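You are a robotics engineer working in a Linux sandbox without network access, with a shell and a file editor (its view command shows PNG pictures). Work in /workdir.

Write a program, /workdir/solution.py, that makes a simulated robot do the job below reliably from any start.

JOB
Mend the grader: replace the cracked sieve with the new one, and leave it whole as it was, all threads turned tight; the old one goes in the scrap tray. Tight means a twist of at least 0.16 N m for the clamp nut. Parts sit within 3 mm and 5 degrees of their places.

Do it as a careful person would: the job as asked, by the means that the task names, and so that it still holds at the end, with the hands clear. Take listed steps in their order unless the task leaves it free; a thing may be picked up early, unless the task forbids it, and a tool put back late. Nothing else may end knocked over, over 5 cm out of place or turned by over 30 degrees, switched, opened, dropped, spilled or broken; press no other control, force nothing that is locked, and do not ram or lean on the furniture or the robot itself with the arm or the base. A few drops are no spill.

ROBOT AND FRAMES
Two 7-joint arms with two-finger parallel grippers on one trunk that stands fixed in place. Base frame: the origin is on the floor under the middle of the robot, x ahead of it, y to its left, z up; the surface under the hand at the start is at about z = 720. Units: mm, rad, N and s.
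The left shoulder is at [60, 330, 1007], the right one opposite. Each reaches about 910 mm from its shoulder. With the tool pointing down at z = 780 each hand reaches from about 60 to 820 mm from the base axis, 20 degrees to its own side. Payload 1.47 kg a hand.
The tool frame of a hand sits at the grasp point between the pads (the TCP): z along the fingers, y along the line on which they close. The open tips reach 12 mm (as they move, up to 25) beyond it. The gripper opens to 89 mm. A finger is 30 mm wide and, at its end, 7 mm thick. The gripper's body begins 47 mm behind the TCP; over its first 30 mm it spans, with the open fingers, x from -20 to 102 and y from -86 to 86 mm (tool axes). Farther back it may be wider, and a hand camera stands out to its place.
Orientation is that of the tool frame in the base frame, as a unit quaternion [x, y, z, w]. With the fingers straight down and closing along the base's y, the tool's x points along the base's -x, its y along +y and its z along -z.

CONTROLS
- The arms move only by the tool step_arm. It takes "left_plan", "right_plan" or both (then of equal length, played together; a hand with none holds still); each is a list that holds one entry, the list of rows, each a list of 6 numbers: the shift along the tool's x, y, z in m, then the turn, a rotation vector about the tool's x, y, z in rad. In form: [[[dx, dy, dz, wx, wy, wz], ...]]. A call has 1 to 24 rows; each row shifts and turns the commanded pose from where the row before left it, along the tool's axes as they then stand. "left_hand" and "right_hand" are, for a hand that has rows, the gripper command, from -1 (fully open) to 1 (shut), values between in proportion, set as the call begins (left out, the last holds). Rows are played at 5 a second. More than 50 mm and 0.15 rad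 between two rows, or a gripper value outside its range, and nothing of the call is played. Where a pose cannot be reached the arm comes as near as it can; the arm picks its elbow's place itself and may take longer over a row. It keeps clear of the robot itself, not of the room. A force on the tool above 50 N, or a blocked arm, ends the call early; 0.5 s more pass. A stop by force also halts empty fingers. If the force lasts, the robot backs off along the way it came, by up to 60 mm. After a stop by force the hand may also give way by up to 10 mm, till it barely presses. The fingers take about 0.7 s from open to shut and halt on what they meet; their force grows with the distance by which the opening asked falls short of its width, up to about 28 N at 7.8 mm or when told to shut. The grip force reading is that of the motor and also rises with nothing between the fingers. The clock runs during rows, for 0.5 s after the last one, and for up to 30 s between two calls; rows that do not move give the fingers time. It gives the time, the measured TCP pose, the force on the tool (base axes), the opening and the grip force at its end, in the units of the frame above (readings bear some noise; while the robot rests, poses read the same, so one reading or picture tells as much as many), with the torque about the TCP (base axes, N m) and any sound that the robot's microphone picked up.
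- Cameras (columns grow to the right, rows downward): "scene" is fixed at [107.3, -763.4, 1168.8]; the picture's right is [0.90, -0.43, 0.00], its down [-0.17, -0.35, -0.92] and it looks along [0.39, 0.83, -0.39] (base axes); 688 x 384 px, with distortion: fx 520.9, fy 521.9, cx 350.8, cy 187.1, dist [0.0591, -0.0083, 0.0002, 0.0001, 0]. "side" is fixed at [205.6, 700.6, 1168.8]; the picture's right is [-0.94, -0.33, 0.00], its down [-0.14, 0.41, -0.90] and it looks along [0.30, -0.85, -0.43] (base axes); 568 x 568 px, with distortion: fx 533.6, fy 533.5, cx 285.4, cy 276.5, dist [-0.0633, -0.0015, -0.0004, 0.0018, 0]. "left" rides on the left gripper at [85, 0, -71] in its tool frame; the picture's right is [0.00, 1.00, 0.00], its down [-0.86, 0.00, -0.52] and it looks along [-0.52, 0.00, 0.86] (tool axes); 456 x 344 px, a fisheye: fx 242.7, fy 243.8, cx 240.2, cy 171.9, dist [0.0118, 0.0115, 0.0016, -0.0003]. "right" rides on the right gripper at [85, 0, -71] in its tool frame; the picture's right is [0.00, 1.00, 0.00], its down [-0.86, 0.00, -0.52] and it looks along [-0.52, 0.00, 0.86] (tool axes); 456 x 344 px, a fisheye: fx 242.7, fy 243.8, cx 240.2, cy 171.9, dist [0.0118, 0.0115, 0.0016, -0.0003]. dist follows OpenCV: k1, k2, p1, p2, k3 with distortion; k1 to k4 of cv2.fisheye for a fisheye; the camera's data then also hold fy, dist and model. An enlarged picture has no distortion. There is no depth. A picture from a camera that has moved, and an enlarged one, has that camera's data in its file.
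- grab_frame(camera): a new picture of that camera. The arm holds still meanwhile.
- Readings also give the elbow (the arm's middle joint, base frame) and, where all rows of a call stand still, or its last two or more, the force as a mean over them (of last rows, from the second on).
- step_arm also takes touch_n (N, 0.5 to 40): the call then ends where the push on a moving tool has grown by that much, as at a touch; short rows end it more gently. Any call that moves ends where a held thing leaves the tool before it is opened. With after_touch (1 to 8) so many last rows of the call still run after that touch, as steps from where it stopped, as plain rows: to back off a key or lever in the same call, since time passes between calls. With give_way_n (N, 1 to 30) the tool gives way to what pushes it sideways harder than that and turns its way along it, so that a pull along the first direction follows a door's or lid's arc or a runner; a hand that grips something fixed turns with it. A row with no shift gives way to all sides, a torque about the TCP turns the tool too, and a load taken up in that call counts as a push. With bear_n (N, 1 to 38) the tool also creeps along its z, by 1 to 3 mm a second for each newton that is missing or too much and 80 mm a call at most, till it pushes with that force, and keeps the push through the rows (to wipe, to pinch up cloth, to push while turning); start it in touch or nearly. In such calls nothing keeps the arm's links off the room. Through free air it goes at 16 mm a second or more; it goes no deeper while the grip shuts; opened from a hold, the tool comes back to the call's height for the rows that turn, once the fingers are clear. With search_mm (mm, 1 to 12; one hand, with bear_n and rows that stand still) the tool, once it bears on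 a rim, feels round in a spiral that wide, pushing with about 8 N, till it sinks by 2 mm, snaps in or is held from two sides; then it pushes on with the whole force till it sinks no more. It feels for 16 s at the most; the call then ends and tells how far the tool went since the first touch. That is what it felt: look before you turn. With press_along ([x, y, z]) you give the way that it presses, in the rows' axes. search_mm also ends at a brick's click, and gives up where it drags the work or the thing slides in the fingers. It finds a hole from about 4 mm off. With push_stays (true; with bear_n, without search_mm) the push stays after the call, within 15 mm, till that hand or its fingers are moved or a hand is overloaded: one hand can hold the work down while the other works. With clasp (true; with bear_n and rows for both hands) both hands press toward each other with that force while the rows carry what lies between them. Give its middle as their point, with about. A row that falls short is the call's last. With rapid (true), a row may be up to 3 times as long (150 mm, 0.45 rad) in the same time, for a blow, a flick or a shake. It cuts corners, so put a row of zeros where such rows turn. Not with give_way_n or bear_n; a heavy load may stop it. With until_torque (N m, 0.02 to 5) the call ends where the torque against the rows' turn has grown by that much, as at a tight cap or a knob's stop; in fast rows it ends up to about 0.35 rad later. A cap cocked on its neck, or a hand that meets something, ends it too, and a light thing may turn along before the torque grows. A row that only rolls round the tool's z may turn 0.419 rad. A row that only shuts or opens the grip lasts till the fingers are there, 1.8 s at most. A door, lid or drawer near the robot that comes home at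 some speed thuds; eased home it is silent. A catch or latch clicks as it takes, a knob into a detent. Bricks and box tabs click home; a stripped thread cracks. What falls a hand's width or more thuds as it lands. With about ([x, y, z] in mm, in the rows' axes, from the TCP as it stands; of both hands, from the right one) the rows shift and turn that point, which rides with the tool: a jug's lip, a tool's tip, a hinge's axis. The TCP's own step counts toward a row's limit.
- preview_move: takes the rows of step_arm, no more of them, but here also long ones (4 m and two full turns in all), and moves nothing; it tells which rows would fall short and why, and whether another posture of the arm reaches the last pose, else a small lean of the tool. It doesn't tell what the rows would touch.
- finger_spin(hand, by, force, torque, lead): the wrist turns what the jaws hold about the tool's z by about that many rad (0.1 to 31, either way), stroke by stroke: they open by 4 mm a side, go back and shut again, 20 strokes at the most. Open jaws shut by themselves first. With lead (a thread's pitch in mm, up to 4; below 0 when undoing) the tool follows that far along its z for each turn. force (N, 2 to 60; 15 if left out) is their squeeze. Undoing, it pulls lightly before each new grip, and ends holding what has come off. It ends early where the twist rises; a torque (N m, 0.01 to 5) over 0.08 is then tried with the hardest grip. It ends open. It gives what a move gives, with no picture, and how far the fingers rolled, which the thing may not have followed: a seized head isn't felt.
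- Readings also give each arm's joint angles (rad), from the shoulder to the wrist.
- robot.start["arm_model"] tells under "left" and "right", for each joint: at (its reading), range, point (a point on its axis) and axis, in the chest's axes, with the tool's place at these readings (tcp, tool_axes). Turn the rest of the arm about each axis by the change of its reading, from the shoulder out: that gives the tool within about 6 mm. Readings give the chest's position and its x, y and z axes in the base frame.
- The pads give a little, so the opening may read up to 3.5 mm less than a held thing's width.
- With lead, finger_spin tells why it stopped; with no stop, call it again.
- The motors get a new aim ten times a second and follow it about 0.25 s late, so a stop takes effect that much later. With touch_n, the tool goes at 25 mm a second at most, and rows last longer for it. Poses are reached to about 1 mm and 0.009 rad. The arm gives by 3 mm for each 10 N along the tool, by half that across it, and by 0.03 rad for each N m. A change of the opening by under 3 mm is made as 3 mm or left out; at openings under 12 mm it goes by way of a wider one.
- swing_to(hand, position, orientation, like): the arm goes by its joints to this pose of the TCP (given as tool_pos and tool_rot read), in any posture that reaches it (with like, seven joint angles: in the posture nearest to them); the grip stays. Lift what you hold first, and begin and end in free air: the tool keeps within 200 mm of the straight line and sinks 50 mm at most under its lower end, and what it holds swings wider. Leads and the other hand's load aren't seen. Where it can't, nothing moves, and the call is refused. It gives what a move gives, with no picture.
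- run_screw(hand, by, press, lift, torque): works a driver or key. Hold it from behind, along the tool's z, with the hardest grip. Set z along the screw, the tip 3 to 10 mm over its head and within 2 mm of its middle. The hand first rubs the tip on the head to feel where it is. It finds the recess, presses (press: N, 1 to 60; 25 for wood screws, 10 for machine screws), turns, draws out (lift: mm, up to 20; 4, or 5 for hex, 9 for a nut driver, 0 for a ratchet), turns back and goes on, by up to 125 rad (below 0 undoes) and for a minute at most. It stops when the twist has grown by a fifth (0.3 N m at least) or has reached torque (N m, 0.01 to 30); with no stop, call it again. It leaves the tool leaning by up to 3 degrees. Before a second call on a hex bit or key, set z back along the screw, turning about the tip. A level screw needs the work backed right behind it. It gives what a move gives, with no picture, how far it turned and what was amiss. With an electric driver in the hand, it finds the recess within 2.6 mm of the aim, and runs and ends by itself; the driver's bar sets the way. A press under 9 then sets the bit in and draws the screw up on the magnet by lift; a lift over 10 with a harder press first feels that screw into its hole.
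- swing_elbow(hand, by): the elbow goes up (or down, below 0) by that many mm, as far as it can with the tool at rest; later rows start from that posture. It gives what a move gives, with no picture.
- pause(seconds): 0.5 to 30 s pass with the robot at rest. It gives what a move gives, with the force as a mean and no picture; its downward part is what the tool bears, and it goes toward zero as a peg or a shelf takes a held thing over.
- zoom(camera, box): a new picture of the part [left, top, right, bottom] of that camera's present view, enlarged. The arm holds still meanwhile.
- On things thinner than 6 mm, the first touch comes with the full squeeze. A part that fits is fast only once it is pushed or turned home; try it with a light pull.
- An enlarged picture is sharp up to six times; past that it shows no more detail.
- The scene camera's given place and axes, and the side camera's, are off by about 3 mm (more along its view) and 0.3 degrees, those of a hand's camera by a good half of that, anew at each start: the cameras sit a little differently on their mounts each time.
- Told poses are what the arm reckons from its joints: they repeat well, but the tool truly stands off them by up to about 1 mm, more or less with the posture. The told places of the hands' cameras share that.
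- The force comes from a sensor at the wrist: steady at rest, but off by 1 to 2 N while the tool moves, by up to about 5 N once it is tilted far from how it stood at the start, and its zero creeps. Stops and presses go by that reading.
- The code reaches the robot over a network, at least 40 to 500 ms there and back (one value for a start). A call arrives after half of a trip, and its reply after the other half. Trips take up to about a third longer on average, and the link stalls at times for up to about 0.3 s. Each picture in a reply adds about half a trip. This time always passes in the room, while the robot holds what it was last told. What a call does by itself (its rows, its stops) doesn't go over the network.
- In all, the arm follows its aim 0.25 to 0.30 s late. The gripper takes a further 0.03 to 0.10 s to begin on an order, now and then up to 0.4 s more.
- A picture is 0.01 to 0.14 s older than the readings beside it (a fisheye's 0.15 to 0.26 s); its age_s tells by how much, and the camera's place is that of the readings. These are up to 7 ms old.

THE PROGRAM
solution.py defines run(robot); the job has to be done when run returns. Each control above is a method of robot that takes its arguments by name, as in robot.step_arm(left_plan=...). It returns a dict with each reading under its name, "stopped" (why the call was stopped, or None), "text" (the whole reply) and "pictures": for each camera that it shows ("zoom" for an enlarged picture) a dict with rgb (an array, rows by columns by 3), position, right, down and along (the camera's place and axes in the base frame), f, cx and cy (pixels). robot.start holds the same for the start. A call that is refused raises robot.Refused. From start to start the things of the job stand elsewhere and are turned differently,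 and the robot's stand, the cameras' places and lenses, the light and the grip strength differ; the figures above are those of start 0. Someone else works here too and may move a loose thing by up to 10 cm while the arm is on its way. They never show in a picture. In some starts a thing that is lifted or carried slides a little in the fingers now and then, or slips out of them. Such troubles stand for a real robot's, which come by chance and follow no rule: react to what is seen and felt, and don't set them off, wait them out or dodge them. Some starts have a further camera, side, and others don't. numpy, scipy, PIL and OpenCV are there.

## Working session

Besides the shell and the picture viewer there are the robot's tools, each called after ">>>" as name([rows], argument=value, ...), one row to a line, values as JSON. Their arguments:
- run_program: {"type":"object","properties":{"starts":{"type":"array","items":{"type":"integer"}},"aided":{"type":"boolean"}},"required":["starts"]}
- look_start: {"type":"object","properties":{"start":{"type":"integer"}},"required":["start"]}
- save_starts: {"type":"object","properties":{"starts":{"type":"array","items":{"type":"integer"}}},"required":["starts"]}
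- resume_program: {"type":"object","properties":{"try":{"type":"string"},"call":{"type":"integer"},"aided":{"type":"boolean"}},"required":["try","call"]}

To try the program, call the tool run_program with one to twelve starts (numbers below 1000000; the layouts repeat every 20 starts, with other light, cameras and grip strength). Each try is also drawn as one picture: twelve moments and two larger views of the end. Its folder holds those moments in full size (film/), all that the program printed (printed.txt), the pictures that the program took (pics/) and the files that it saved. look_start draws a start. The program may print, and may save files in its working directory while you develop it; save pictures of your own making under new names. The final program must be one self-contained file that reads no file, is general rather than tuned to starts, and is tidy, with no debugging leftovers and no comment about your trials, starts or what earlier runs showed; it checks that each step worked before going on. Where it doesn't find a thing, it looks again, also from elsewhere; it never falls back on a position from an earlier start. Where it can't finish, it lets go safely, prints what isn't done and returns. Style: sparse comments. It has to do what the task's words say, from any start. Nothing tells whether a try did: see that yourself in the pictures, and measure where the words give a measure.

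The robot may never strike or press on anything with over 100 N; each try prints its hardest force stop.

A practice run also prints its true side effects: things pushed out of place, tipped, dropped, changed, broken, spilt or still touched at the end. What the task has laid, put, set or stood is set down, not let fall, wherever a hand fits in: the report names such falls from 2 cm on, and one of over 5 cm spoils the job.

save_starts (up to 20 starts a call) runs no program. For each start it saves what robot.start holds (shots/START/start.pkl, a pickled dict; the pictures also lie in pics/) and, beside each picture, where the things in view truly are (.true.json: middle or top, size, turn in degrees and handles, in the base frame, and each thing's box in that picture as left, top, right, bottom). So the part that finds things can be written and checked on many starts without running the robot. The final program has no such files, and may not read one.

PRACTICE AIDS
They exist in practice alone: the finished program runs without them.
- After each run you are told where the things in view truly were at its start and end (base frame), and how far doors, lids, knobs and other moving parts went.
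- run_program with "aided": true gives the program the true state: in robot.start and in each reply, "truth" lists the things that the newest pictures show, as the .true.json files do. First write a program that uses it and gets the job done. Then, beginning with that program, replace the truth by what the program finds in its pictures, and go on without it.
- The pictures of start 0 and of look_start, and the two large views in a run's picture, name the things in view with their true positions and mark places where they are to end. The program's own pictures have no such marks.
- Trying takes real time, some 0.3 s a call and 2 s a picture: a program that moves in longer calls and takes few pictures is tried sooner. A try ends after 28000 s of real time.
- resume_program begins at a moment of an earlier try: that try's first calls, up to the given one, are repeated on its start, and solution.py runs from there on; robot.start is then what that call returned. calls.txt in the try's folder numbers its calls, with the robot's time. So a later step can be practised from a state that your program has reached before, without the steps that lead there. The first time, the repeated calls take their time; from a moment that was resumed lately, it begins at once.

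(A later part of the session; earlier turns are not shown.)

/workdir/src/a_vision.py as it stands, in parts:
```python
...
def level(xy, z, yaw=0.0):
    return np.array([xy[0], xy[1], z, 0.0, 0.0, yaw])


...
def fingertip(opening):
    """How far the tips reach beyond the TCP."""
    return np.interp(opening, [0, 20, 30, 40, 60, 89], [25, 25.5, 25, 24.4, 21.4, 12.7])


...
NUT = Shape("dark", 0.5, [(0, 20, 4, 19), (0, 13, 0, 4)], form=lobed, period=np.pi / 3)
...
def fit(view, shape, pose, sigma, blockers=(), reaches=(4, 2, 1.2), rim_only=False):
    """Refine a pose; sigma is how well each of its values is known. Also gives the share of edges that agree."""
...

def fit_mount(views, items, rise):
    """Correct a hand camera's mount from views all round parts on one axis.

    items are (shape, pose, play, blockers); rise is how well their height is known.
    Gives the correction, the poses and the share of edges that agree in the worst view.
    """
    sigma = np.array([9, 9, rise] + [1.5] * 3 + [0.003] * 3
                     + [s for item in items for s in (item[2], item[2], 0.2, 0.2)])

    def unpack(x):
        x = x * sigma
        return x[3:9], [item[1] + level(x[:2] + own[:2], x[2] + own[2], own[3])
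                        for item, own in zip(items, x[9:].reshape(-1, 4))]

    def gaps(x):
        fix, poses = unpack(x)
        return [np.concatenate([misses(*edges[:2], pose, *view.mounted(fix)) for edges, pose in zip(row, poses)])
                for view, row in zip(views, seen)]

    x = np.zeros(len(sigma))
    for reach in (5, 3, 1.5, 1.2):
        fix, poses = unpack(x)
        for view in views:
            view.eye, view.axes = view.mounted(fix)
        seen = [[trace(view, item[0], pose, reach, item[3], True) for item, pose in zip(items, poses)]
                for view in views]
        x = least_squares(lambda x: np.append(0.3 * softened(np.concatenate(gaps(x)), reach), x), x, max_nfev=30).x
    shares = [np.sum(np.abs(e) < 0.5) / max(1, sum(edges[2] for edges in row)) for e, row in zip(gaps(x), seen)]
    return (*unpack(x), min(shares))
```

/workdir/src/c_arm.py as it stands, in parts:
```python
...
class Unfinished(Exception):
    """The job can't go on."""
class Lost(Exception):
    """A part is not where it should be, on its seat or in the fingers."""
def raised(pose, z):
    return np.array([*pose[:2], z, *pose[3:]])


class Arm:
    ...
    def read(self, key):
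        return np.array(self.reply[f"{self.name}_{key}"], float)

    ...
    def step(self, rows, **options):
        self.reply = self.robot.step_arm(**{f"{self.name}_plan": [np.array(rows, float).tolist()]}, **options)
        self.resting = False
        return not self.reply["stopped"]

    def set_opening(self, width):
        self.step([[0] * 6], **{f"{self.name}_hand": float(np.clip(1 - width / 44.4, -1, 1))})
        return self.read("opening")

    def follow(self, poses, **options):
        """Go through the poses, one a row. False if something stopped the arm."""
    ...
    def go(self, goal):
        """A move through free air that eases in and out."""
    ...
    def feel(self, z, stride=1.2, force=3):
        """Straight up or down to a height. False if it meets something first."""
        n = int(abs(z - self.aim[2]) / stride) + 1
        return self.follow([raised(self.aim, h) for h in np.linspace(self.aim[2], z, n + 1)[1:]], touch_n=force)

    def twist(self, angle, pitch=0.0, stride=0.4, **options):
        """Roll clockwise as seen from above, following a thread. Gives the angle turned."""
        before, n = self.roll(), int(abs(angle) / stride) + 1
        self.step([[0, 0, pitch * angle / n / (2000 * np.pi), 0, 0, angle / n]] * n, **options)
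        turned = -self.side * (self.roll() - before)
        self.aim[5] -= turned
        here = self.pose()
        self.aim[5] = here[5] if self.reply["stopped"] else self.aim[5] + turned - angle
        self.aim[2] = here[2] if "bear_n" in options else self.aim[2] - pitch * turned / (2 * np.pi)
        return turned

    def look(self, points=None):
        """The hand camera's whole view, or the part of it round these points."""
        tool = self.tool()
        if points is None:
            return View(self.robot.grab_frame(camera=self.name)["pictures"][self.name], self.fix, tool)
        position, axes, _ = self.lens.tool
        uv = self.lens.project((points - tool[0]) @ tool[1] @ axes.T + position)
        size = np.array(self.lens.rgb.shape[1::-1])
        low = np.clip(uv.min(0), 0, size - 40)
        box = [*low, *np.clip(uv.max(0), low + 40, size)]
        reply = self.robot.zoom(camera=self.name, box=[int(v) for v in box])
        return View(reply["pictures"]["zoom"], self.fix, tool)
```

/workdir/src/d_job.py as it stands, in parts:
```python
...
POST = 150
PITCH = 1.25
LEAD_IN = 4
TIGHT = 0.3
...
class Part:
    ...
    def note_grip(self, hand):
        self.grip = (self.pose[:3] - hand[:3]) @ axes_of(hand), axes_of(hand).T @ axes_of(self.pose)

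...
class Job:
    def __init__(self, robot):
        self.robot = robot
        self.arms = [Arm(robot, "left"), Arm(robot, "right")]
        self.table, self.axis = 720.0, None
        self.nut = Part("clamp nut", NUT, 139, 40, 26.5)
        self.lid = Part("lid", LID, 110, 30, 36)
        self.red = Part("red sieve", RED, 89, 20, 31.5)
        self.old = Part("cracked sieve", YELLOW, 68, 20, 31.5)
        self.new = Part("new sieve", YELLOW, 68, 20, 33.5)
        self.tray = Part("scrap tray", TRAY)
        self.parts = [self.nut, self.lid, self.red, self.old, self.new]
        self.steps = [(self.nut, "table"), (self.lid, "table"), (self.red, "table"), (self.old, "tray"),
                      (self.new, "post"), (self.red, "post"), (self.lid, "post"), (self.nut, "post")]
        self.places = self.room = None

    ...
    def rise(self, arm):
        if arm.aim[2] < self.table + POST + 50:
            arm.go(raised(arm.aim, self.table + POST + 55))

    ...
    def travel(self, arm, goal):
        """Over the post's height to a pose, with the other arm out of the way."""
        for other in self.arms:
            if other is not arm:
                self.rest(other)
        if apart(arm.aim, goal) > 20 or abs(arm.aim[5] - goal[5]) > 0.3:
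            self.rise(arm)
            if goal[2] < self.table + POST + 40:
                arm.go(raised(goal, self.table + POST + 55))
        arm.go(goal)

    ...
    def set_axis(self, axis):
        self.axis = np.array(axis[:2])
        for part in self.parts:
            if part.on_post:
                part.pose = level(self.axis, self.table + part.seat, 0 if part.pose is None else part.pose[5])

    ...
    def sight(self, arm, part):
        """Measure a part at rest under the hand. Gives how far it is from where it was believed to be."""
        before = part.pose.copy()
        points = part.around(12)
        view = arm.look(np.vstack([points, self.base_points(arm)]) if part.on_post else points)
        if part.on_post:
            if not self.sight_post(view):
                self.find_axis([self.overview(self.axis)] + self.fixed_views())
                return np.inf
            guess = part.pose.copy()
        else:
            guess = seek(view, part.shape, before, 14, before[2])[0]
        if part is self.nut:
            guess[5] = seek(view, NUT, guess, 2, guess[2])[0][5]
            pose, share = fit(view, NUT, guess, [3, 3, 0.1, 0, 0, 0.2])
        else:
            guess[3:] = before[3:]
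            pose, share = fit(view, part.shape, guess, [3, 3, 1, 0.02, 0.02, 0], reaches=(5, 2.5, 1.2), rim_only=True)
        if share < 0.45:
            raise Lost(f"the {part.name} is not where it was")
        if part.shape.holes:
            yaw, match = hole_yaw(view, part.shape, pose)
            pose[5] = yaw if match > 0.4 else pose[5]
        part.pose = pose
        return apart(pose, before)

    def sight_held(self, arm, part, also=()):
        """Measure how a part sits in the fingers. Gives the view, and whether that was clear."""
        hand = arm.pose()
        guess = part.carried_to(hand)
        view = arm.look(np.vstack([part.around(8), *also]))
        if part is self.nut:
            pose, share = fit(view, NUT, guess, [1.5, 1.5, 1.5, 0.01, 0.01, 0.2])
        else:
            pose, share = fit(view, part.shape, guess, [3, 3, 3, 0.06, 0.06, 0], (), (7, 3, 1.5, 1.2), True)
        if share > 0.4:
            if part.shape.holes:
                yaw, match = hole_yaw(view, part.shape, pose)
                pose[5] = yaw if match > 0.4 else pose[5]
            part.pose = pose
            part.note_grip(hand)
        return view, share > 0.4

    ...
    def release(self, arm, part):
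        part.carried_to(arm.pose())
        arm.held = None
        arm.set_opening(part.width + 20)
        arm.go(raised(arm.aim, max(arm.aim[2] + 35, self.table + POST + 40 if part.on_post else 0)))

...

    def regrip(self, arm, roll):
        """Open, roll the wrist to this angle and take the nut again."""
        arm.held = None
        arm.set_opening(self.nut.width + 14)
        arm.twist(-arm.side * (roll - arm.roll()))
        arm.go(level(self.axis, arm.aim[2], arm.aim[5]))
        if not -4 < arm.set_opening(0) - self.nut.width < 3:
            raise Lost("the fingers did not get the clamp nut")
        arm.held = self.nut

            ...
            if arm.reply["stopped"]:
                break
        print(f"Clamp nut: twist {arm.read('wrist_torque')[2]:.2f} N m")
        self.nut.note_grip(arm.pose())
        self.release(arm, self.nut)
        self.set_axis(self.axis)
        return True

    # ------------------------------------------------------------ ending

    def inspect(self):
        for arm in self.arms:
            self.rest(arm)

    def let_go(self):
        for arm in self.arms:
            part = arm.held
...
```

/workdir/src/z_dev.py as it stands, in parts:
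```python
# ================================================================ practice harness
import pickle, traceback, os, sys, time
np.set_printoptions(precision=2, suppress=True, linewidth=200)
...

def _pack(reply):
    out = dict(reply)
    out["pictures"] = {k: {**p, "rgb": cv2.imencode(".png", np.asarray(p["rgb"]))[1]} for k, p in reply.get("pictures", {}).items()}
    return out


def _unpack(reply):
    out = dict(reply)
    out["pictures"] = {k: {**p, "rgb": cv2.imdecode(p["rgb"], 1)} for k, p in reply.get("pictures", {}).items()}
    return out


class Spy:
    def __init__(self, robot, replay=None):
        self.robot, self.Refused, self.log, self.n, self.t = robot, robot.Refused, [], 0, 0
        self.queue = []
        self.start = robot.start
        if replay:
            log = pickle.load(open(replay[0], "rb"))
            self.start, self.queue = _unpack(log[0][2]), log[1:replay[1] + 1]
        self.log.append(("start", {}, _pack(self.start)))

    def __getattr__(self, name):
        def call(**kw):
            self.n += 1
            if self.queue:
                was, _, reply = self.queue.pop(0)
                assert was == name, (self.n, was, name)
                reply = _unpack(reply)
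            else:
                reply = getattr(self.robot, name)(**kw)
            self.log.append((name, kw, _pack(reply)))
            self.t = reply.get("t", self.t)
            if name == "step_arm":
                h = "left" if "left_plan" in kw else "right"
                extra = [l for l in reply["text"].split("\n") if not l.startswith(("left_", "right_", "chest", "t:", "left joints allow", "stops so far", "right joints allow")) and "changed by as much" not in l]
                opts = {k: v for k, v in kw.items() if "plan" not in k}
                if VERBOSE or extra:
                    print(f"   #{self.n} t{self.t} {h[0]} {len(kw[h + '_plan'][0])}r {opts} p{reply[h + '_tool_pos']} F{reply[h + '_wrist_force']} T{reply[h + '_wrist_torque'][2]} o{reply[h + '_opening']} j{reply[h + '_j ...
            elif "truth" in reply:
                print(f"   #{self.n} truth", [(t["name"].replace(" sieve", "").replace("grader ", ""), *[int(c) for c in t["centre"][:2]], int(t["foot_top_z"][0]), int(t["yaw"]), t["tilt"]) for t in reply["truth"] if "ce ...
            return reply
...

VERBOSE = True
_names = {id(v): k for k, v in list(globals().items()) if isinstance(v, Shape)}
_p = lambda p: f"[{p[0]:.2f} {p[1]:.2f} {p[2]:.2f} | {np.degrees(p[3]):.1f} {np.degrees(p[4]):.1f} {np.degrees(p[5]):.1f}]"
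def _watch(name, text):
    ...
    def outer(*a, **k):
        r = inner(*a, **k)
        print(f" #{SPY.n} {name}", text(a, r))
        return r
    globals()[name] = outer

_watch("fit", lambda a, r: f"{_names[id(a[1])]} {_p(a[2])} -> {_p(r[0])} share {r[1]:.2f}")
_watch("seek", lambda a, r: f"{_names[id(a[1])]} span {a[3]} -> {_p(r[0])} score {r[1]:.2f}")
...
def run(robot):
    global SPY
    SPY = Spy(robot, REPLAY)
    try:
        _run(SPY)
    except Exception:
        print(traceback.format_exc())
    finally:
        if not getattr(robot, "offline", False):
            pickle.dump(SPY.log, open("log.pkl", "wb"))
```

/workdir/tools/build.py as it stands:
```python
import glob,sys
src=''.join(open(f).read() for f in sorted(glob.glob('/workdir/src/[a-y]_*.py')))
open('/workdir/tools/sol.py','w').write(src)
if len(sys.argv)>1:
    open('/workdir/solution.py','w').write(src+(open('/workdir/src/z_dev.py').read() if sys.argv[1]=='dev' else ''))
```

View /workdir/view/a.png

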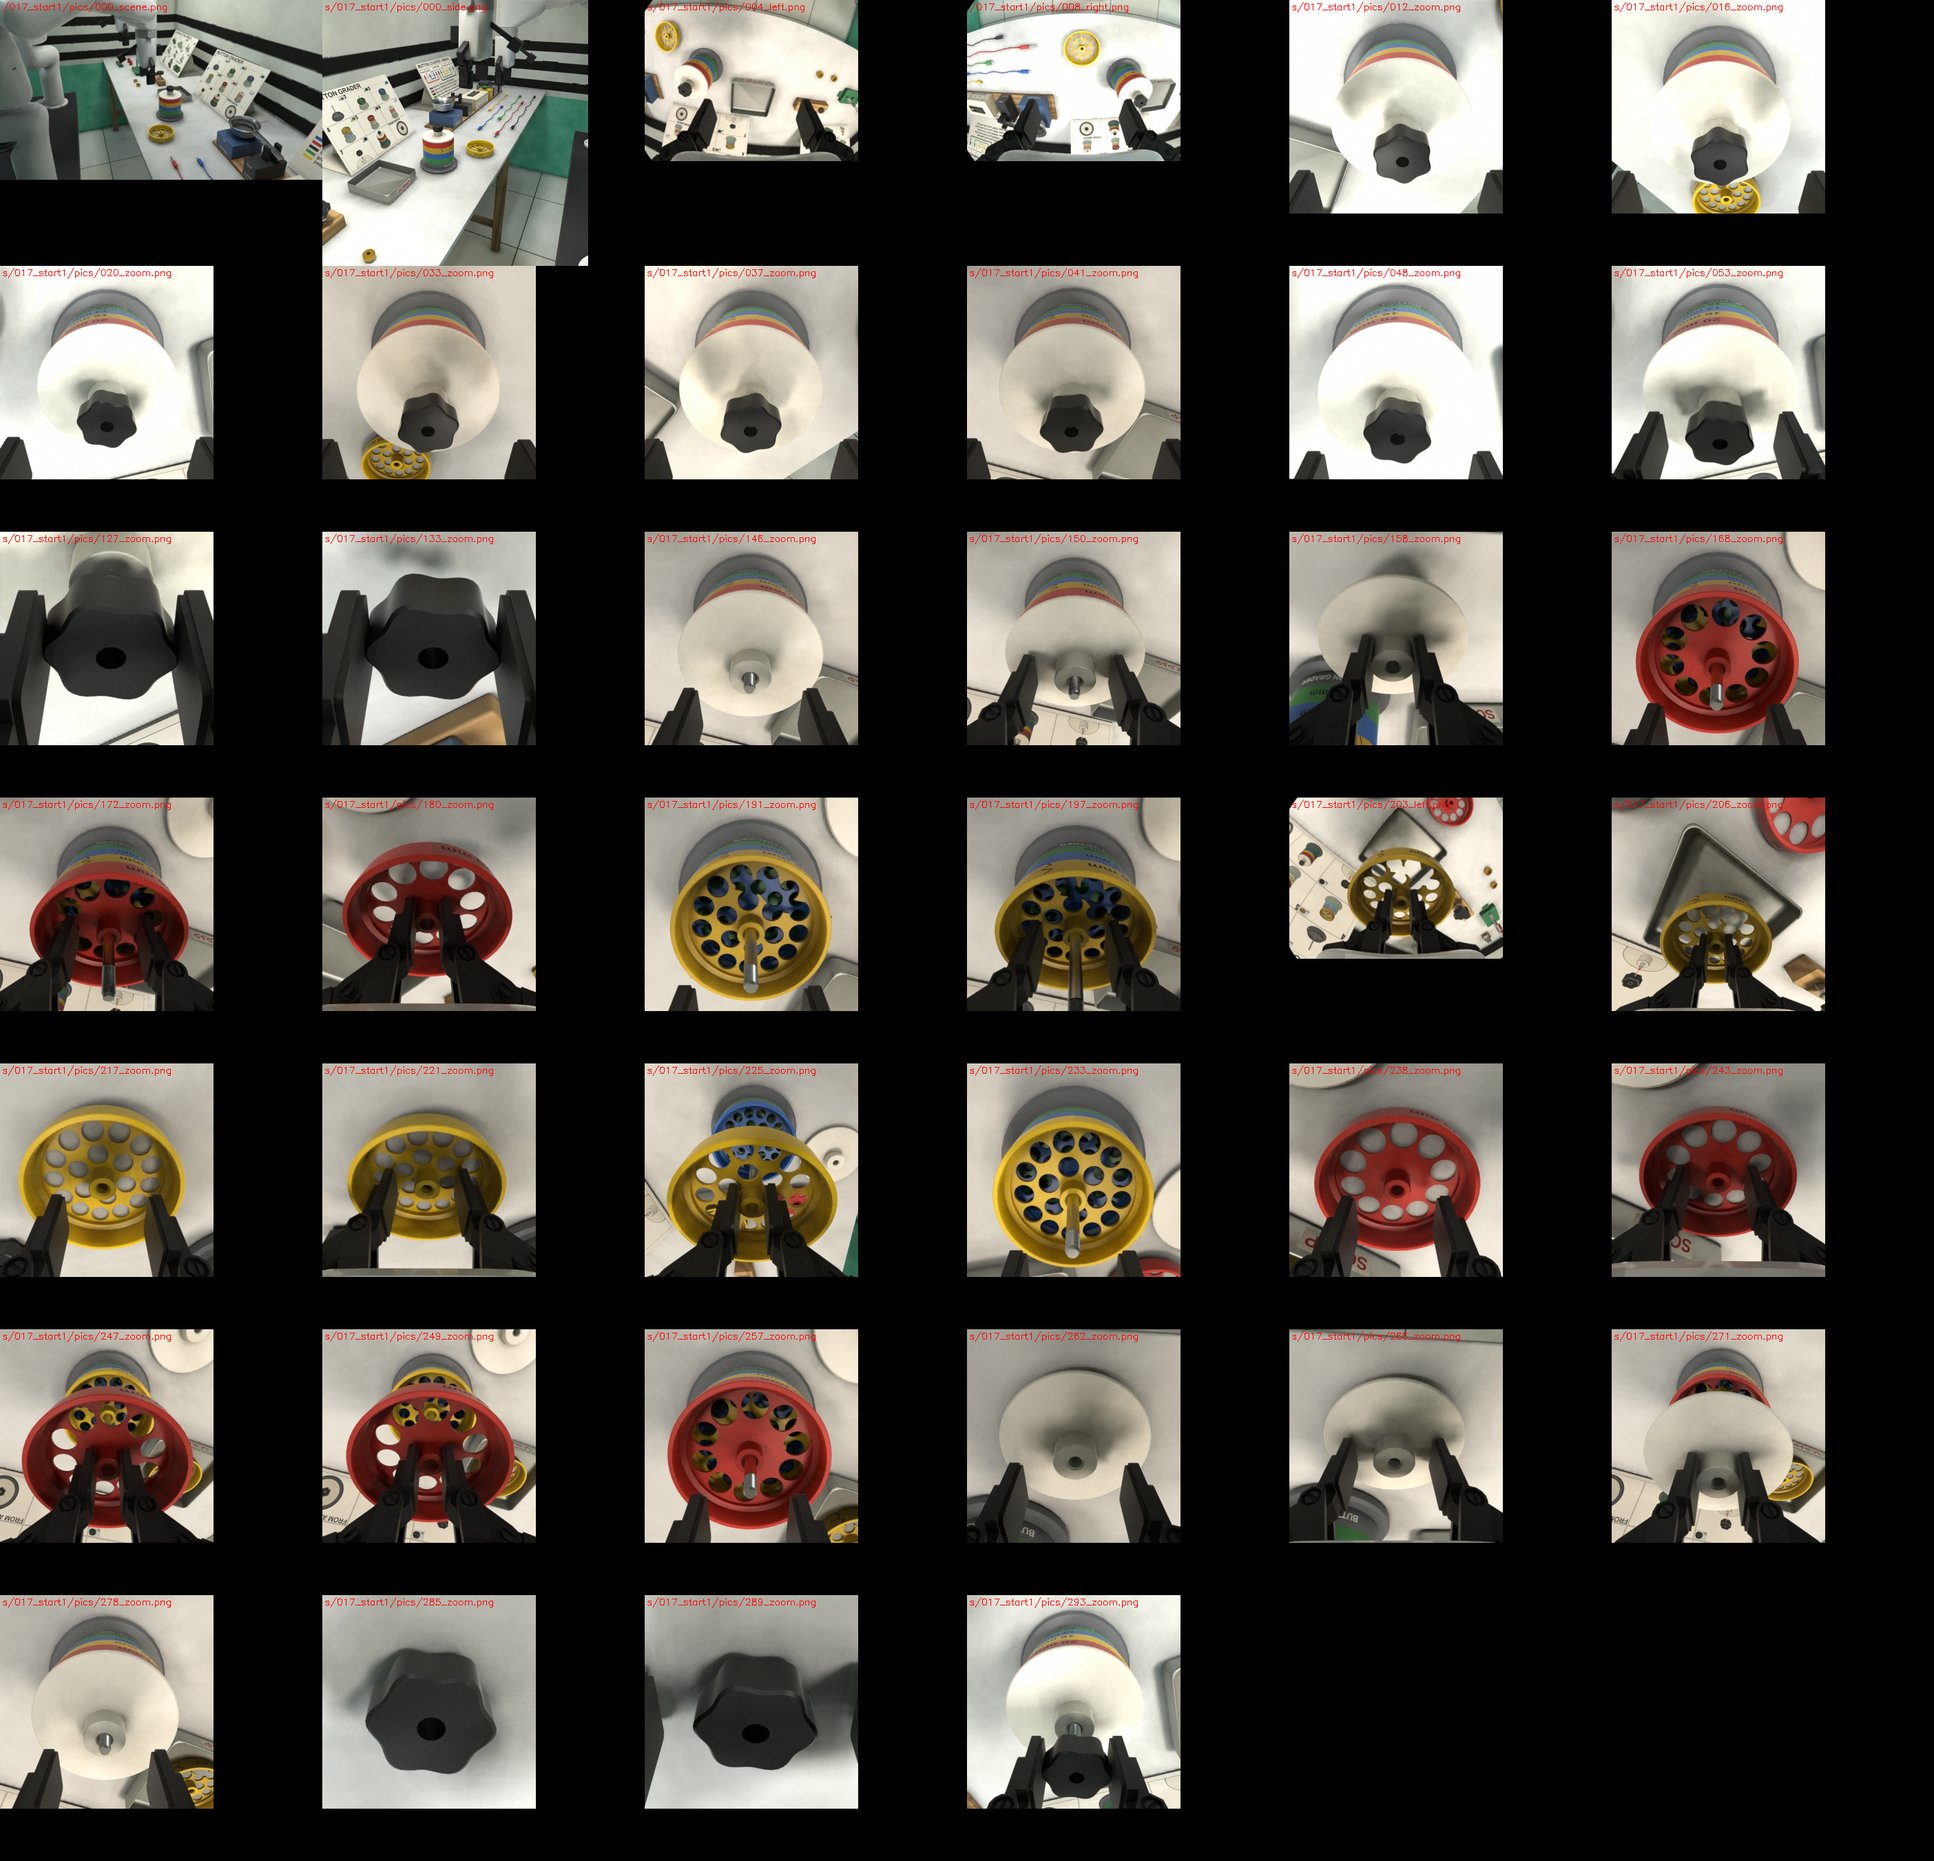

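```bash
cd /workdir && sed -n '/mount ..right/,$p' runs/017_start1/printed.txt | grep -v "fit\|seek" | cut -c1-130 | sed "s/'right_hand': //" | head -42; grep "truth" runs/017_start1/printed.txt | sed -n '9,13p' | cut -c1-300; sed -n '/take ..left., .cracked/,/take ..left., .red sieve., True/p' runs/017_start1/printed.txt | grep -v "fit\|seek\|truth\|hole" | cut -c1-130 | sed "s/'left_hand': //"
```

```text
== #248 t437.2 mount ['right', 'clamp nut']
   #249 t439.8 r 10r {} p[607.8, -193.9, 924.0] F[0.6, -0.3, -0.5] T0.01 o39.6 j-2.571  
   #250 t443.0 r 13r {} p[607.8, 50.5, 908.5] F[0.7, -0.7, 0.1] T0.01 o39.6 j-2.484  
   #251 truth [('new', 607, 50, 788, -89, 0), ('red', 607, 49, 809, -92, 0), ('lid', 607, 49, 830, -89, 0), ('clamp nut', 608, 50,
   #252 t444.7 r 5r {} p[606.4, 50.1, 899.1] F[0.8, -0.5, -0.1] T0.02 o39.6 j-2.501  
   #253 t446.9 r 9r {'touch_n': 3} p[606.8, 49.9, 890.7] F[1.4, 0.3, 1.0] T0.02 o39.6 j-2.503 STOP 
== #253 t446.9 screw_on ['right']
   #254 t447.9 r 1r {-0.21621621621621623} p[606.8, 49.9, 890.6] F[1.1, -0.4, 0.2] T0.01 o54.4 j-2.503  
   #255 t448.7 r 1r {} p[606.3, 50.1, 890.5] F[0.3, -0.7, 0.0] T0.01 o54.4 j-2.452  
   #256 t449.9 r 3r {} p[607.4, 50.4, 890.1] F[0.1, -0.7, 0.3] T0.01 o54.4 j-2.45  
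   #257 t451.5 r 1r {1.0} p[607.4, 49.8, 890.5] F[0.5, -0.5, 0.2] T0.02 o39.6 j-2.45  
   #258 t455.9 r 17r {'until_torque': 0.1} p[607.1, 50.2, 889.5] F[0.0, -1.2, 2.5] T0.01 o39.6 j2.189  
   #259 t456.9 r 1r {-0.21621621621621623} p[607.3, 50.2, 888.5] F[0.3, -0.5, 0.0] T0.01 o54.4 j2.187  
   #260 t459.8 r 12r {} p[607.5, 50.5, 888.6] F[0.4, 0.2, 0.2] T0.01 o54.4 j-2.306  
   #261 t461.0 r 3r {} p[607.7, 50.4, 888.8] F[0.5, -0.2, 0.3] T0.01 o54.4 j-2.302  
   #262 t462.6 r 1r {1.0} p[607.5, 49.8, 888.9] F[0.5, -0.6, 0.2] T0.02 o40.0 j-2.302  
   #263 t467.0 r 17r {'until_torque': 0.1} p[607.4, 50.2, 887.9] F[0.7, -0.8, 2.1] T0.01 o40.0 j2.351  
   #264 t468.0 r 1r {-0.21621621621621623} p[607.1, 50.0, 887.2] F[0.4, -0.3, 0.1] T0.02 o53.6 j2.351  
   #265 t471.1 r 13r {} p[607.3, 50.7, 887.6] F[0.5, 0.1, 0.0] T0.01 o53.6 j-2.304  
   #266 t472.4 r 3r {} p[607.6, 50.2, 887.6] F[0.5, -0.3, 0.4] T0.01 o53.6 j-2.299  
   #267 t473.9 r 1r {1.0} p[607.3, 49.8, 887.8] F[0.6, -0.2, 0.3] T0.01 o39.6 j-2.299  
   #268 t479.9 r 17r {'until_torque': 0.1} p[607.3, 50.2, 886.7] F[0.7, 0.1, 2.7] T0.04 o39.6 j2.347  
   #269 t480.9 r 1r {-0.21621621621621623} p[607.1, 50.0, 885.5] F[0.5, -0.5, 0.1] T0.01 o54.4 j2.347  
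   #270 t483.9 r 12r {} p[606.8, 50.1, 885.6] F[0.1, -0.1, 0.1] T0.02 o54.4 j-2.306  
   #271 t485.1 r 3r {} p[606.9, 50.1, 885.7] F[0.1, -0.5, 0.0] T0.02 o54.4 j-2.3  
   #272 t486.8 r 1r {1.0} p[606.9, 50.0, 885.8] F[0.2, -0.6, 0.4] T0.02 o39.2 j-2.3  
   #273 t491.2 r 17r {'until_torque': 0.1} p[607.1, 49.8, 884.9] F[0.5, -0.9, 2.8] T0.04 o39.2 j2.354  
   #274 t492.2 r 1r {-0.21621621621621623} p[606.8, 50.0, 883.6] F[0.5, -0.7, 0.1] T0.01 o54.0 j2.354  
   #275 t495.4 r 13r {} p[606.4, 50.5, 883.6] F[-0.3, -0.5, 0.0] T0.02 o54.0 j-2.306  
   #276 t496.6 r 3r {} p[606.4, 50.5, 883.7] F[0.4, -0.3, 0.1] T0.02 o54.0 j-2.306  
   #277 t498.3 r 1r {1.0} p[606.4, 50.4, 883.8] F[0.3, -0.2, 0.2] T0.02 o38.5 j-2.304  
   #278 t503.1 r 17r {'until_torque': 0.1} p[606.8, 49.4, 882.9] F[-1.5, -3.4, 2.4] T0.03 o38.5 j2.344  
   #279 t504.5 r 1r {-0.21621621621621623} p[606.7, 49.5, 882.9] F[0.6, 0.0, 0.4] T0.01 o54.4 j2.346  
   #280 t507.5 r 12r {} p[607.1, 50.2, 882.3] F[0.5, -0.5, -0.3] T0.01 o54.4 j-2.306  
   #281 t508.7 r 3r {} p[606.7, 49.9, 882.3] F[0.4, -0.6, 0.5] T0.01 o54.4 j-2.304  
   #282 t510.4 r 1r {1.0} p[606.7, 50.0, 882.4] F[0.2, -0.8, 0.5] T0.01 o39.2 j-2.304  
   #283 t516.0 r 17r {'until_torque': 0.1} p[607.0, 49.6, 881.3] F[-1.3, -1.8, 3.8] T0.03 o39.2 j2.347  
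   #284 t517.9 r 1r {-0.21621621621621623} p[607.0, 49.5, 881.2] F[0.4, -0.2, 0.3] T0.01 o54.0 j2.349  
   #285 t520.9 r 12r {} p[607.2, 50.7, 880.8] F[0.6, -0.2, 0.4] T0.01 o54.0 j-2.307  
   #286 t522.1 r 3r {} p[607.5, 50.1, 880.7] F[0.3, -0.8, 0.2] T0.01 o54.0 j-2.304  
   #287 t523.2 r 1r {1.0} p[607.4, 49.8, 880.9] F[-0.1, -1.6, 0.7] T0.01 o39.6 j-2.304  
   #288 t528.9 r 17r {'until_torque': 0.1} p[607.2, 50.3, 879.9] F[0.7, -0.5, 3.4] T0.05 o39.6 j2.353  
   #36 truth [('new', 506, -111, 720, -163, 0), ('red', 607, 50, 809, -90, 0), ('lid', 607, 50, 830, -90, 0), ('clamp nut', 607, 50, 859, -90, 0), ('cracked', 607, 50, 788, -90, 0), ('base', 607, 50, 720, -90, 0), ('scrap tray', 706, 242, 720, -87, 0)]
   #40 truth [('new', 506, -111, 720, -163, 0), ('red', 607, 50, 809, -90, 0), ('lid', 607, 50, 830, -90, 0), ('clamp nut', 607, 50, 859, -90, 0), ('cracked', 607, 50, 788, -90, 0), ('base', 607, 50, 720, -90, 0), ('scrap tray', 706, 242, 720, -87, 0)]
   #100 truth [('new', 506, -111, 720, -163, 0), ('red', 607, 50, 809, -90, 0), ('lid', 607, 50, 830, -90, 0), ('clamp nut', 607, 50, 871, 140, 0), ('cracked', 607, 50, 788, -90, 0), ('base', 607, 50, 720, -90, 0), ('scrap tray', 706, 242, 720, -87, 0)]
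   #105 truth [('new', 506, -111, 720, -163, 0), ('red', 607, 50, 809, -90, 0), ('lid', 607, 50, 830, -90, 0), ('clamp nut', 609, -195, 759, 136, 0), ('cracked', 607, 50, 788, -90, 0), ('base', 607, 50, 720, -90, 0)]
   #116 truth [('new', 506, -111, 720, -163, 0), ('red', 607, 50, 809, -90, 0), ('lid', 607, 50, 830, -90, 0), ('clamp nut', 608, -194, 720, 136, 0), ('cracked', 607, 50, 788, -90, 0), ('base', 607, 50, 720, -90, 0), ('scrap tray', 706, 242, 720, -87, 0)]
== #152 t281.1 take ['left', 'cracked sieve', False]
   #153 t283.3 l 8r {} p[539.3, 234.8, 924.1] F[0.7, -0.2, -0.3] T0.0 o40.0 j-2.107  
   #154 t285.7 l 9r {} p[607.8, 49.4, 923.6] F[0.4, -0.1, -0.4] T0.0 o40.0 j-1.943  
   #155 t287.3 l 5r {} p[609.0, 50.2, 906.7] F[0.3, -0.1, -0.2] T0.01 o40.0 j-1.937  
   #156 t288.3 l 1r {-0.08108108108108114} p[609.1, 50.1, 906.7] F[0.4, -0.1, -0.5] T0.01 o48.1 j-1.939  
   #158 t289.8 l 3r {} p[608.8, 49.2, 906.6] F[0.6, 0.1, -0.2] T0.01 o48.1 j-1.937  
   #159 t293.6 l 16r {'touch_n': 4} p[607.9, 49.8, 827.9] F[0.6, 0.0, -0.2] T0.01 o48.1 j-1.885  
   #160 t295.4 l 6r {'touch_n': 3} p[607.9, 49.7, 823.6] F[0.0, 0.3, 0.6] T0.01 o48.1 j-1.883 STOP 
   #161 t296.6 l 3r {} p[608.1, 49.6, 824.8] F[0.5, -0.1, 0.2] T0.0 o48.1 j-1.885  
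   #163 t298.0 l 1r {1.0} p[608.1, 49.7, 824.7] F[0.3, -0.2, -0.1] T0.01 o18.9 j-1.876  
   #164 t299.6 l 5r {'touch_n': 5} p[608.1, 49.6, 831.2] F[0.5, 0.3, -1.1] T-0.01 o18.9 j-1.88  
   #165 t303.6 l 17r {'touch_n': 6} p[607.9, 49.0, 914.8] F[0.7, -0.1, -1.2] T-0.01 o18.9 j-1.93  
== #165 t303.6 scrap ['left', 'cracked sieve']
   #166 t305.2 l 5r {} p[609.0, 49.6, 923.9] F[0.6, 0.3, -0.9] T-0.01 o18.9 j-1.937  
   #167 t308.2 l 12r {} p[706.9, 241.4, 931.3] F[1.0, -0.2, -0.7] T0.0 o18.9 j-2.009  
   #169 t311.1 l 9r {} p[709.7, 244.2, 805.6] F[0.5, -0.2, -0.9] T0.0 o18.9 j-2.091  
   #171 t312.4 l 3r {} p[708.3, 244.0, 806.2] F[0.7, -0.1, -0.9] T0.0 o18.9 j-2.086  
   #172 t314.6 l 8r {'touch_n': 4} p[708.4, 244.8, 767.0] F[0.7, -0.3, -0.8] T0.01 o18.9 j-2.075  
   #173 t317.2 l 14r {'touch_n': 3} p[708.7, 244.8, 760.6] F[0.4, 0.3, 0.3] T0.0 o18.9 j-2.073 STOP 
   #174 t318.4 l 1r {0.09909909909909909} p[708.8, 244.8, 760.7] F[0.6, 0.1, -0.4] T0.0 o40.0 j-2.073  
   #175 t319.9 l 5r {} p[707.9, 244.5, 795.6] F[0.7, 0.0, -0.3] T-0.01 o40.0 j-2.086  
== #175 t319.9 take ['left', 'new sieve', True]
   #176 t321.9 l 7r {} p[708.2, 245.2, 923.7] F[0.9, -0.1, -0.2] T-0.01 o40.0 j-2.149  
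   #177 t325.3 l 14r {} p[505.4, -106.4, 924.2] F[0.5, 0.0, 0.0] T0.0 o40.0 j-1.927  
   #178 t327.5 l 8r {} p[506.1, -107.2, 785.0] F[0.8, -0.2, -0.2] T0.0 o40.0 j-1.855  
   #179 t328.5 l 1r {-0.08108108108108114} p[506.1, -107.2, 785.0] F[0.9, -0.2, -0.2] T0.0 o48.1 j-1.855  
   #181 t329.9 l 3r {} p[506.4, -110.5, 785.4] F[0.6, -0.2, -0.1] T0.0 o48.1 j-1.854  
   #182 t331.7 l 6r {'touch_n': 4} p[505.9, -111.1, 759.0] F[0.3, 0.0, -0.4] T0.0 o48.1 j-1.843  
   #183 t333.5 l 6r {'touch_n': 3} p[506.3, -111.0, 751.9] F[0.7, -0.1, -0.1] T0.0 o48.1 j-1.84  
   #185 t334.9 l 1r {1.0} p[506.3, -111.0, 752.0] F[0.5, -0.1, -0.3] T0.0 o19.6 j-1.833  
== #185 t334.9 mount ['left', 'new sieve']
   #186 t337.5 l 10r {} p[506.0, -110.4, 923.5] F[0.4, -0.2, -0.9] T0.0 o19.6 j-1.929  
   #187 t340.9 l 14r {} p[607.7, 49.1, 915.1] F[0.4, -0.3, -0.8] T0.0 o19.6 j-1.026  
   #189 t342.6 l 5r {} p[606.8, 50.7, 905.6] F[0.4, -0.2, -0.8] T0.0 o19.6 j-1.03  
   #190 t346.2 l 15r {'touch_n': 3} p[607.6, 51.3, 889.5] F[0.6, -0.2, -0.7] T0.0 o19.6 j-1.025  
== #190 t346.2 seat ['left', 'new sieve']
   #191 t349.2 l 12r {'touch_n': 4} p[607.4, 51.2, 830.7] F[0.7, -0.6, -0.4] T0.0 o19.6 j-0.998  
   #192 t351.0 l 6r {'touch_n': 3} p[607.0, 51.4, 823.9] F[0.4, -0.4, -0.5] T0.01 o19.6 j-0.995  
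   #193 t352.0 l 1r {0.09909909909909909} p[607.0, 51.4, 824.0] F[0.4, -0.1, 0.2] T0.0 o40.0 j-0.995  
   #194 t353.8 l 6r {} p[607.4, 50.7, 909.6] F[0.4, -0.2, 0.1] T0.0 o40.0 j-1.038  
== #195 t353.8 take ['left', 'red sieve', True]
```

```bash
cd /workdir && python - <<'EOF'
def sub(f,a,b,n=1):
    s=open(f).read(); assert s.count(a)>=1,(f,a); open(f,'w').write(s.replace(a,b))
def between(f,a,b,new):
    s=open(f).read(); i=s.index(a); j=s.index(b,i); open(f,'w').write(s[:i]+new+s[j:])
open('tools/ed.py','w').write('''def sub(f,a,b):
    f='/workdir/src/'+f; s=open(f).read(); assert s.count(a)>=1,(f,a); open(f,'w').write(s.replace(a,b))
def between(f,a,b,new):
    f='/workdir/src/'+f; s=open(f).read(); i=s.index(a); j=s.index(b,i+1) if b else len(s); open(f,'w').write(s[:i]+new+s[j:])
''')
import sys; sys.path.insert(0,'tools')
from ed import *
sub('a_vision.py','[25, 25.5, 25, 24.4, 21.4, 12.7]','[24.5, 25.5, 25, 24.4, 21.4, 12.7]')
sub('d_job.py','NUT, 139, 40','NUT, 138.5, 40')
between('c_arm.py','    def twist(','    def look(','''    def twist(self, angle, pitch=0.0, stride=0.4, **options):
        """Roll clockwise as seen from above, following a thread. Gives the angle turned."""
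        before, roll, n = self.aim[5], self.roll(), int(abs(angle) / stride) + 1
        if self.step([[0, 0, pitch * angle / n / (2000 * np.pi), 0, 0, angle / n]] * n, **options):
            self.aim = self.aim - level((0, 0), pitch * angle / (2 * np.pi), angle)
        else:
            self.aim[5] += self.side * (self.roll() - roll)
            self.aim = self.pose()
        return before - self.aim[5]

''')
sub('d_job.py','''        if arm.aim[2] < self.table + POST + 50:
            arm.go(raised(arm.aim, self.table + POST + 55))''','''        if arm.aim[2] < self.table + POST + 42:
            arm.go(raised(arm.aim, self.table + POST + 50))''')
sub('d_job.py','''            if goal[2] < self.table + POST + 40:
                arm.go(raised(goal, self.table + POST + 55))''','''            if goal[2] < self.table + POST + 36:
                arm.go(raised(goal, self.table + POST + 50))''')
between('d_job.py','    def regrip(','    # ------------------------------------------------------------ ending','''    def regrip(self, arm, roll, foot):
        """Open, roll the wrist to this angle and take the nut again, its foot being at that height."""
        arm.held = None
        arm.set_opening(self.nut.width + 14)
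        arm.twist(-arm.side * (roll - arm.roll()))
        arm.aim[2] = arm.pose()[2]
        arm.go(level(self.axis, self.table + foot + self.nut.depth, arm.aim[5]))
        if not -4 < arm.set_opening(0) - self.nut.width < 3:
            raise Lost("the fingers did not get the clamp nut")
        arm.held = self.nut

    def press(self, arm, depth):
        arm.follow([raised(arm.aim, arm.aim[2] - depth)] * 2)

    def unscrew(self, arm):
        foot, free = self.nut.seat, POST - LEAD_IN
        for stroke in range(14):
            self.regrip(arm, -2.45 * arm.side, min(foot, free))
            turned = 0
            if stroke == 0:
                self.press(arm, 3)
                turned = arm.twist(-0.9, stride=0.1)
                self.press(arm, -3)
            turned += arm.twist(-4.8 - turned, PITCH)
            foot -= turned * PITCH / (2 * np.pi)
            if foot > free + 1:
                self.regrip(arm, -2.2, free)
                self.nut.pose = level(self.axis, self.table + free)
                self.nut.note_grip(arm.pose())
                if arm.feel(arm.aim[2] + 5, 0.7, 3):
                    return
        raise Unfinished("the clamp nut does not come off")

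    def screw_on(self, arm):
        self.nut.on_post = True
        foot = POST - LEAD_IN
        for stroke in range(14):
            self.regrip(arm, 2.45 * arm.side, foot)
            foot = max(self.nut.seat, foot - arm.twist(4.8, PITCH / 2, 0.3, until_torque=0.1) * PITCH / (2 * np.pi))
            if arm.reply["stopped"]:
                break
        for _ in range(2):
            self.regrip(arm, 0.6 * arm.side, foot)
            self.press(arm, 3)
            turned = arm.twist(1.1, stride=0.05, until_torque=TIGHT)
            print("turned", turned)
        self.nut.note_grip(arm.pose())
        self.release(arm, self.nut)
        self.set_axis(self.axis)
        return True

''')
sub('d_job.py','''            pose, share = fit(view, part.shape, guess, [3, 3, 1, 0.02, 0.02, 0], reaches=(5, 2.5, 1.2), rim_only=True)
''','''            pose, share = best_fit(view, part.shape, guess, [3, 3, 1, 0.02, 0.02, 0])
''')
sub('d_job.py','''            pose, share = fit(view, NUT, guess, [1.5, 1.5, 1.5, 0.01, 0.01, 0.2])
        else:
            pose, share = fit(view, part.shape, guess, [3, 3, 3, 0.06, 0.06, 0], (), (7, 3, 1.5, 1.2), True)''','''            pose, share = max((fit(view, NUT, guess + level((0, 0), 0, turn), [1.5, 1.5, 1.5, 0.01, 0.01, 0.2])
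                               for turn in (0, -0.35, 0.35)), key=lambda found: found[1])
        else:
            pose, share = best_fit(view, part.shape, guess, [3, 3, 3, 0.06, 0.06, 0])''')
sub('a_vision.py','def fit_mount(','''def best_fit(view, shape, pose, sigma):
    """A shining wall can pass for the rim, so the fit is begun in several ways."""
    flat = fit(view, shape, pose, np.multiply(sigma, [1, 1, 0, 0, 0, 0]), (), (5, 2.5), True)[0]
    ways = [(flat, (2, 1.2)), (pose, (3, 1.5, 1.2)), (pose, (7, 3, 1.5, 1.2))]
    return max((fit(view, shape, start, sigma, (), reaches, True) for start, reaches in ways), key=lambda f: f[1])


def fit_mount(''')
between('z_dev.py','def _pack(','class Spy','''def _pack(reply):
    out = {k: v for k, v in reply.items() if k != "pictures"}
    out["pictures"] = list(reply.get("pictures", {}))
    return out


def load_log(folder):
    import glob
    log = json.load(open(folder + "/log.json"))
    files = sorted(glob.glob(folder + "/pics/*.png"), key=lambda f: int(os.path.basename(f).split("_")[0]))
    first = [f for f in files if os.path.basename(f).startswith("000_")]
    files = files[len(first):]

    def load(path):
        d = json.load(open(path[:-4] + ".json"))
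        d = {k: np.array(v, float) if isinstance(v, list) else v for k, v in d.items()}
        d["rgb"] = cv2.imread(path)[:, :, ::-1].copy()
        d["file"] = path
        return d
    for k, (name, kw, reply) in enumerate(log):
        reply["pictures"] = {c: load(f"{folder}/pics/000_{c}.png" if k == 0 else files.pop(0)) for c in reply["pictures"]}
    return log


''')
sub('z_dev.py','import pickle,','import json, pickle,')
sub('z_dev.py','''            log = pickle.load(open(replay[0], "rb"))
            self.start, self.queue = _unpack(log[0][2]), log[1:replay[1] + 1]''','''            log = load_log(replay[0])
            self.start, self.queue = log[0][2], log[1:replay[1] + 1]''')
sub('z_dev.py','''                reply = _unpack(reply)
''','')
sub('z_dev.py','pickle.dump(SPY.log, open("log.pkl", "wb"))','json.dump(SPY.log, open("log.json", "w"), default=lambda o: np.asarray(o).tolist())')
sub('z_dev.py','''_watch("fit", lambda''','''_watch("best_fit", lambda a, r: f"{_names[id(a[1])]} {_p(a[2])} -> {_p(r[0])} share {r[1]:.2f}")
_watch("fit", lambda''')
sub('z_dev.py','''        r = inner(*a, **k)
        print(f" #{SPY.n} {name}", text(a, r))
        return r''','''        _depth.append(0)
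        r = inner(*a, **k)
        _depth.pop()
        if not _depth:
            print(f" #{SPY.n} {name}", text(a, r))
        return r''')
sub('z_dev.py','VERBOSE = True','VERBOSE = True\n_depth = []')
sub('z_dev.py','''            json.dump(SPY.log''','''            print("\\n" * 3000)
            json.dump(SPY.log''')
EOF
python tools/build.py dev && python -c "import solution"
```

```text
(no output)
```

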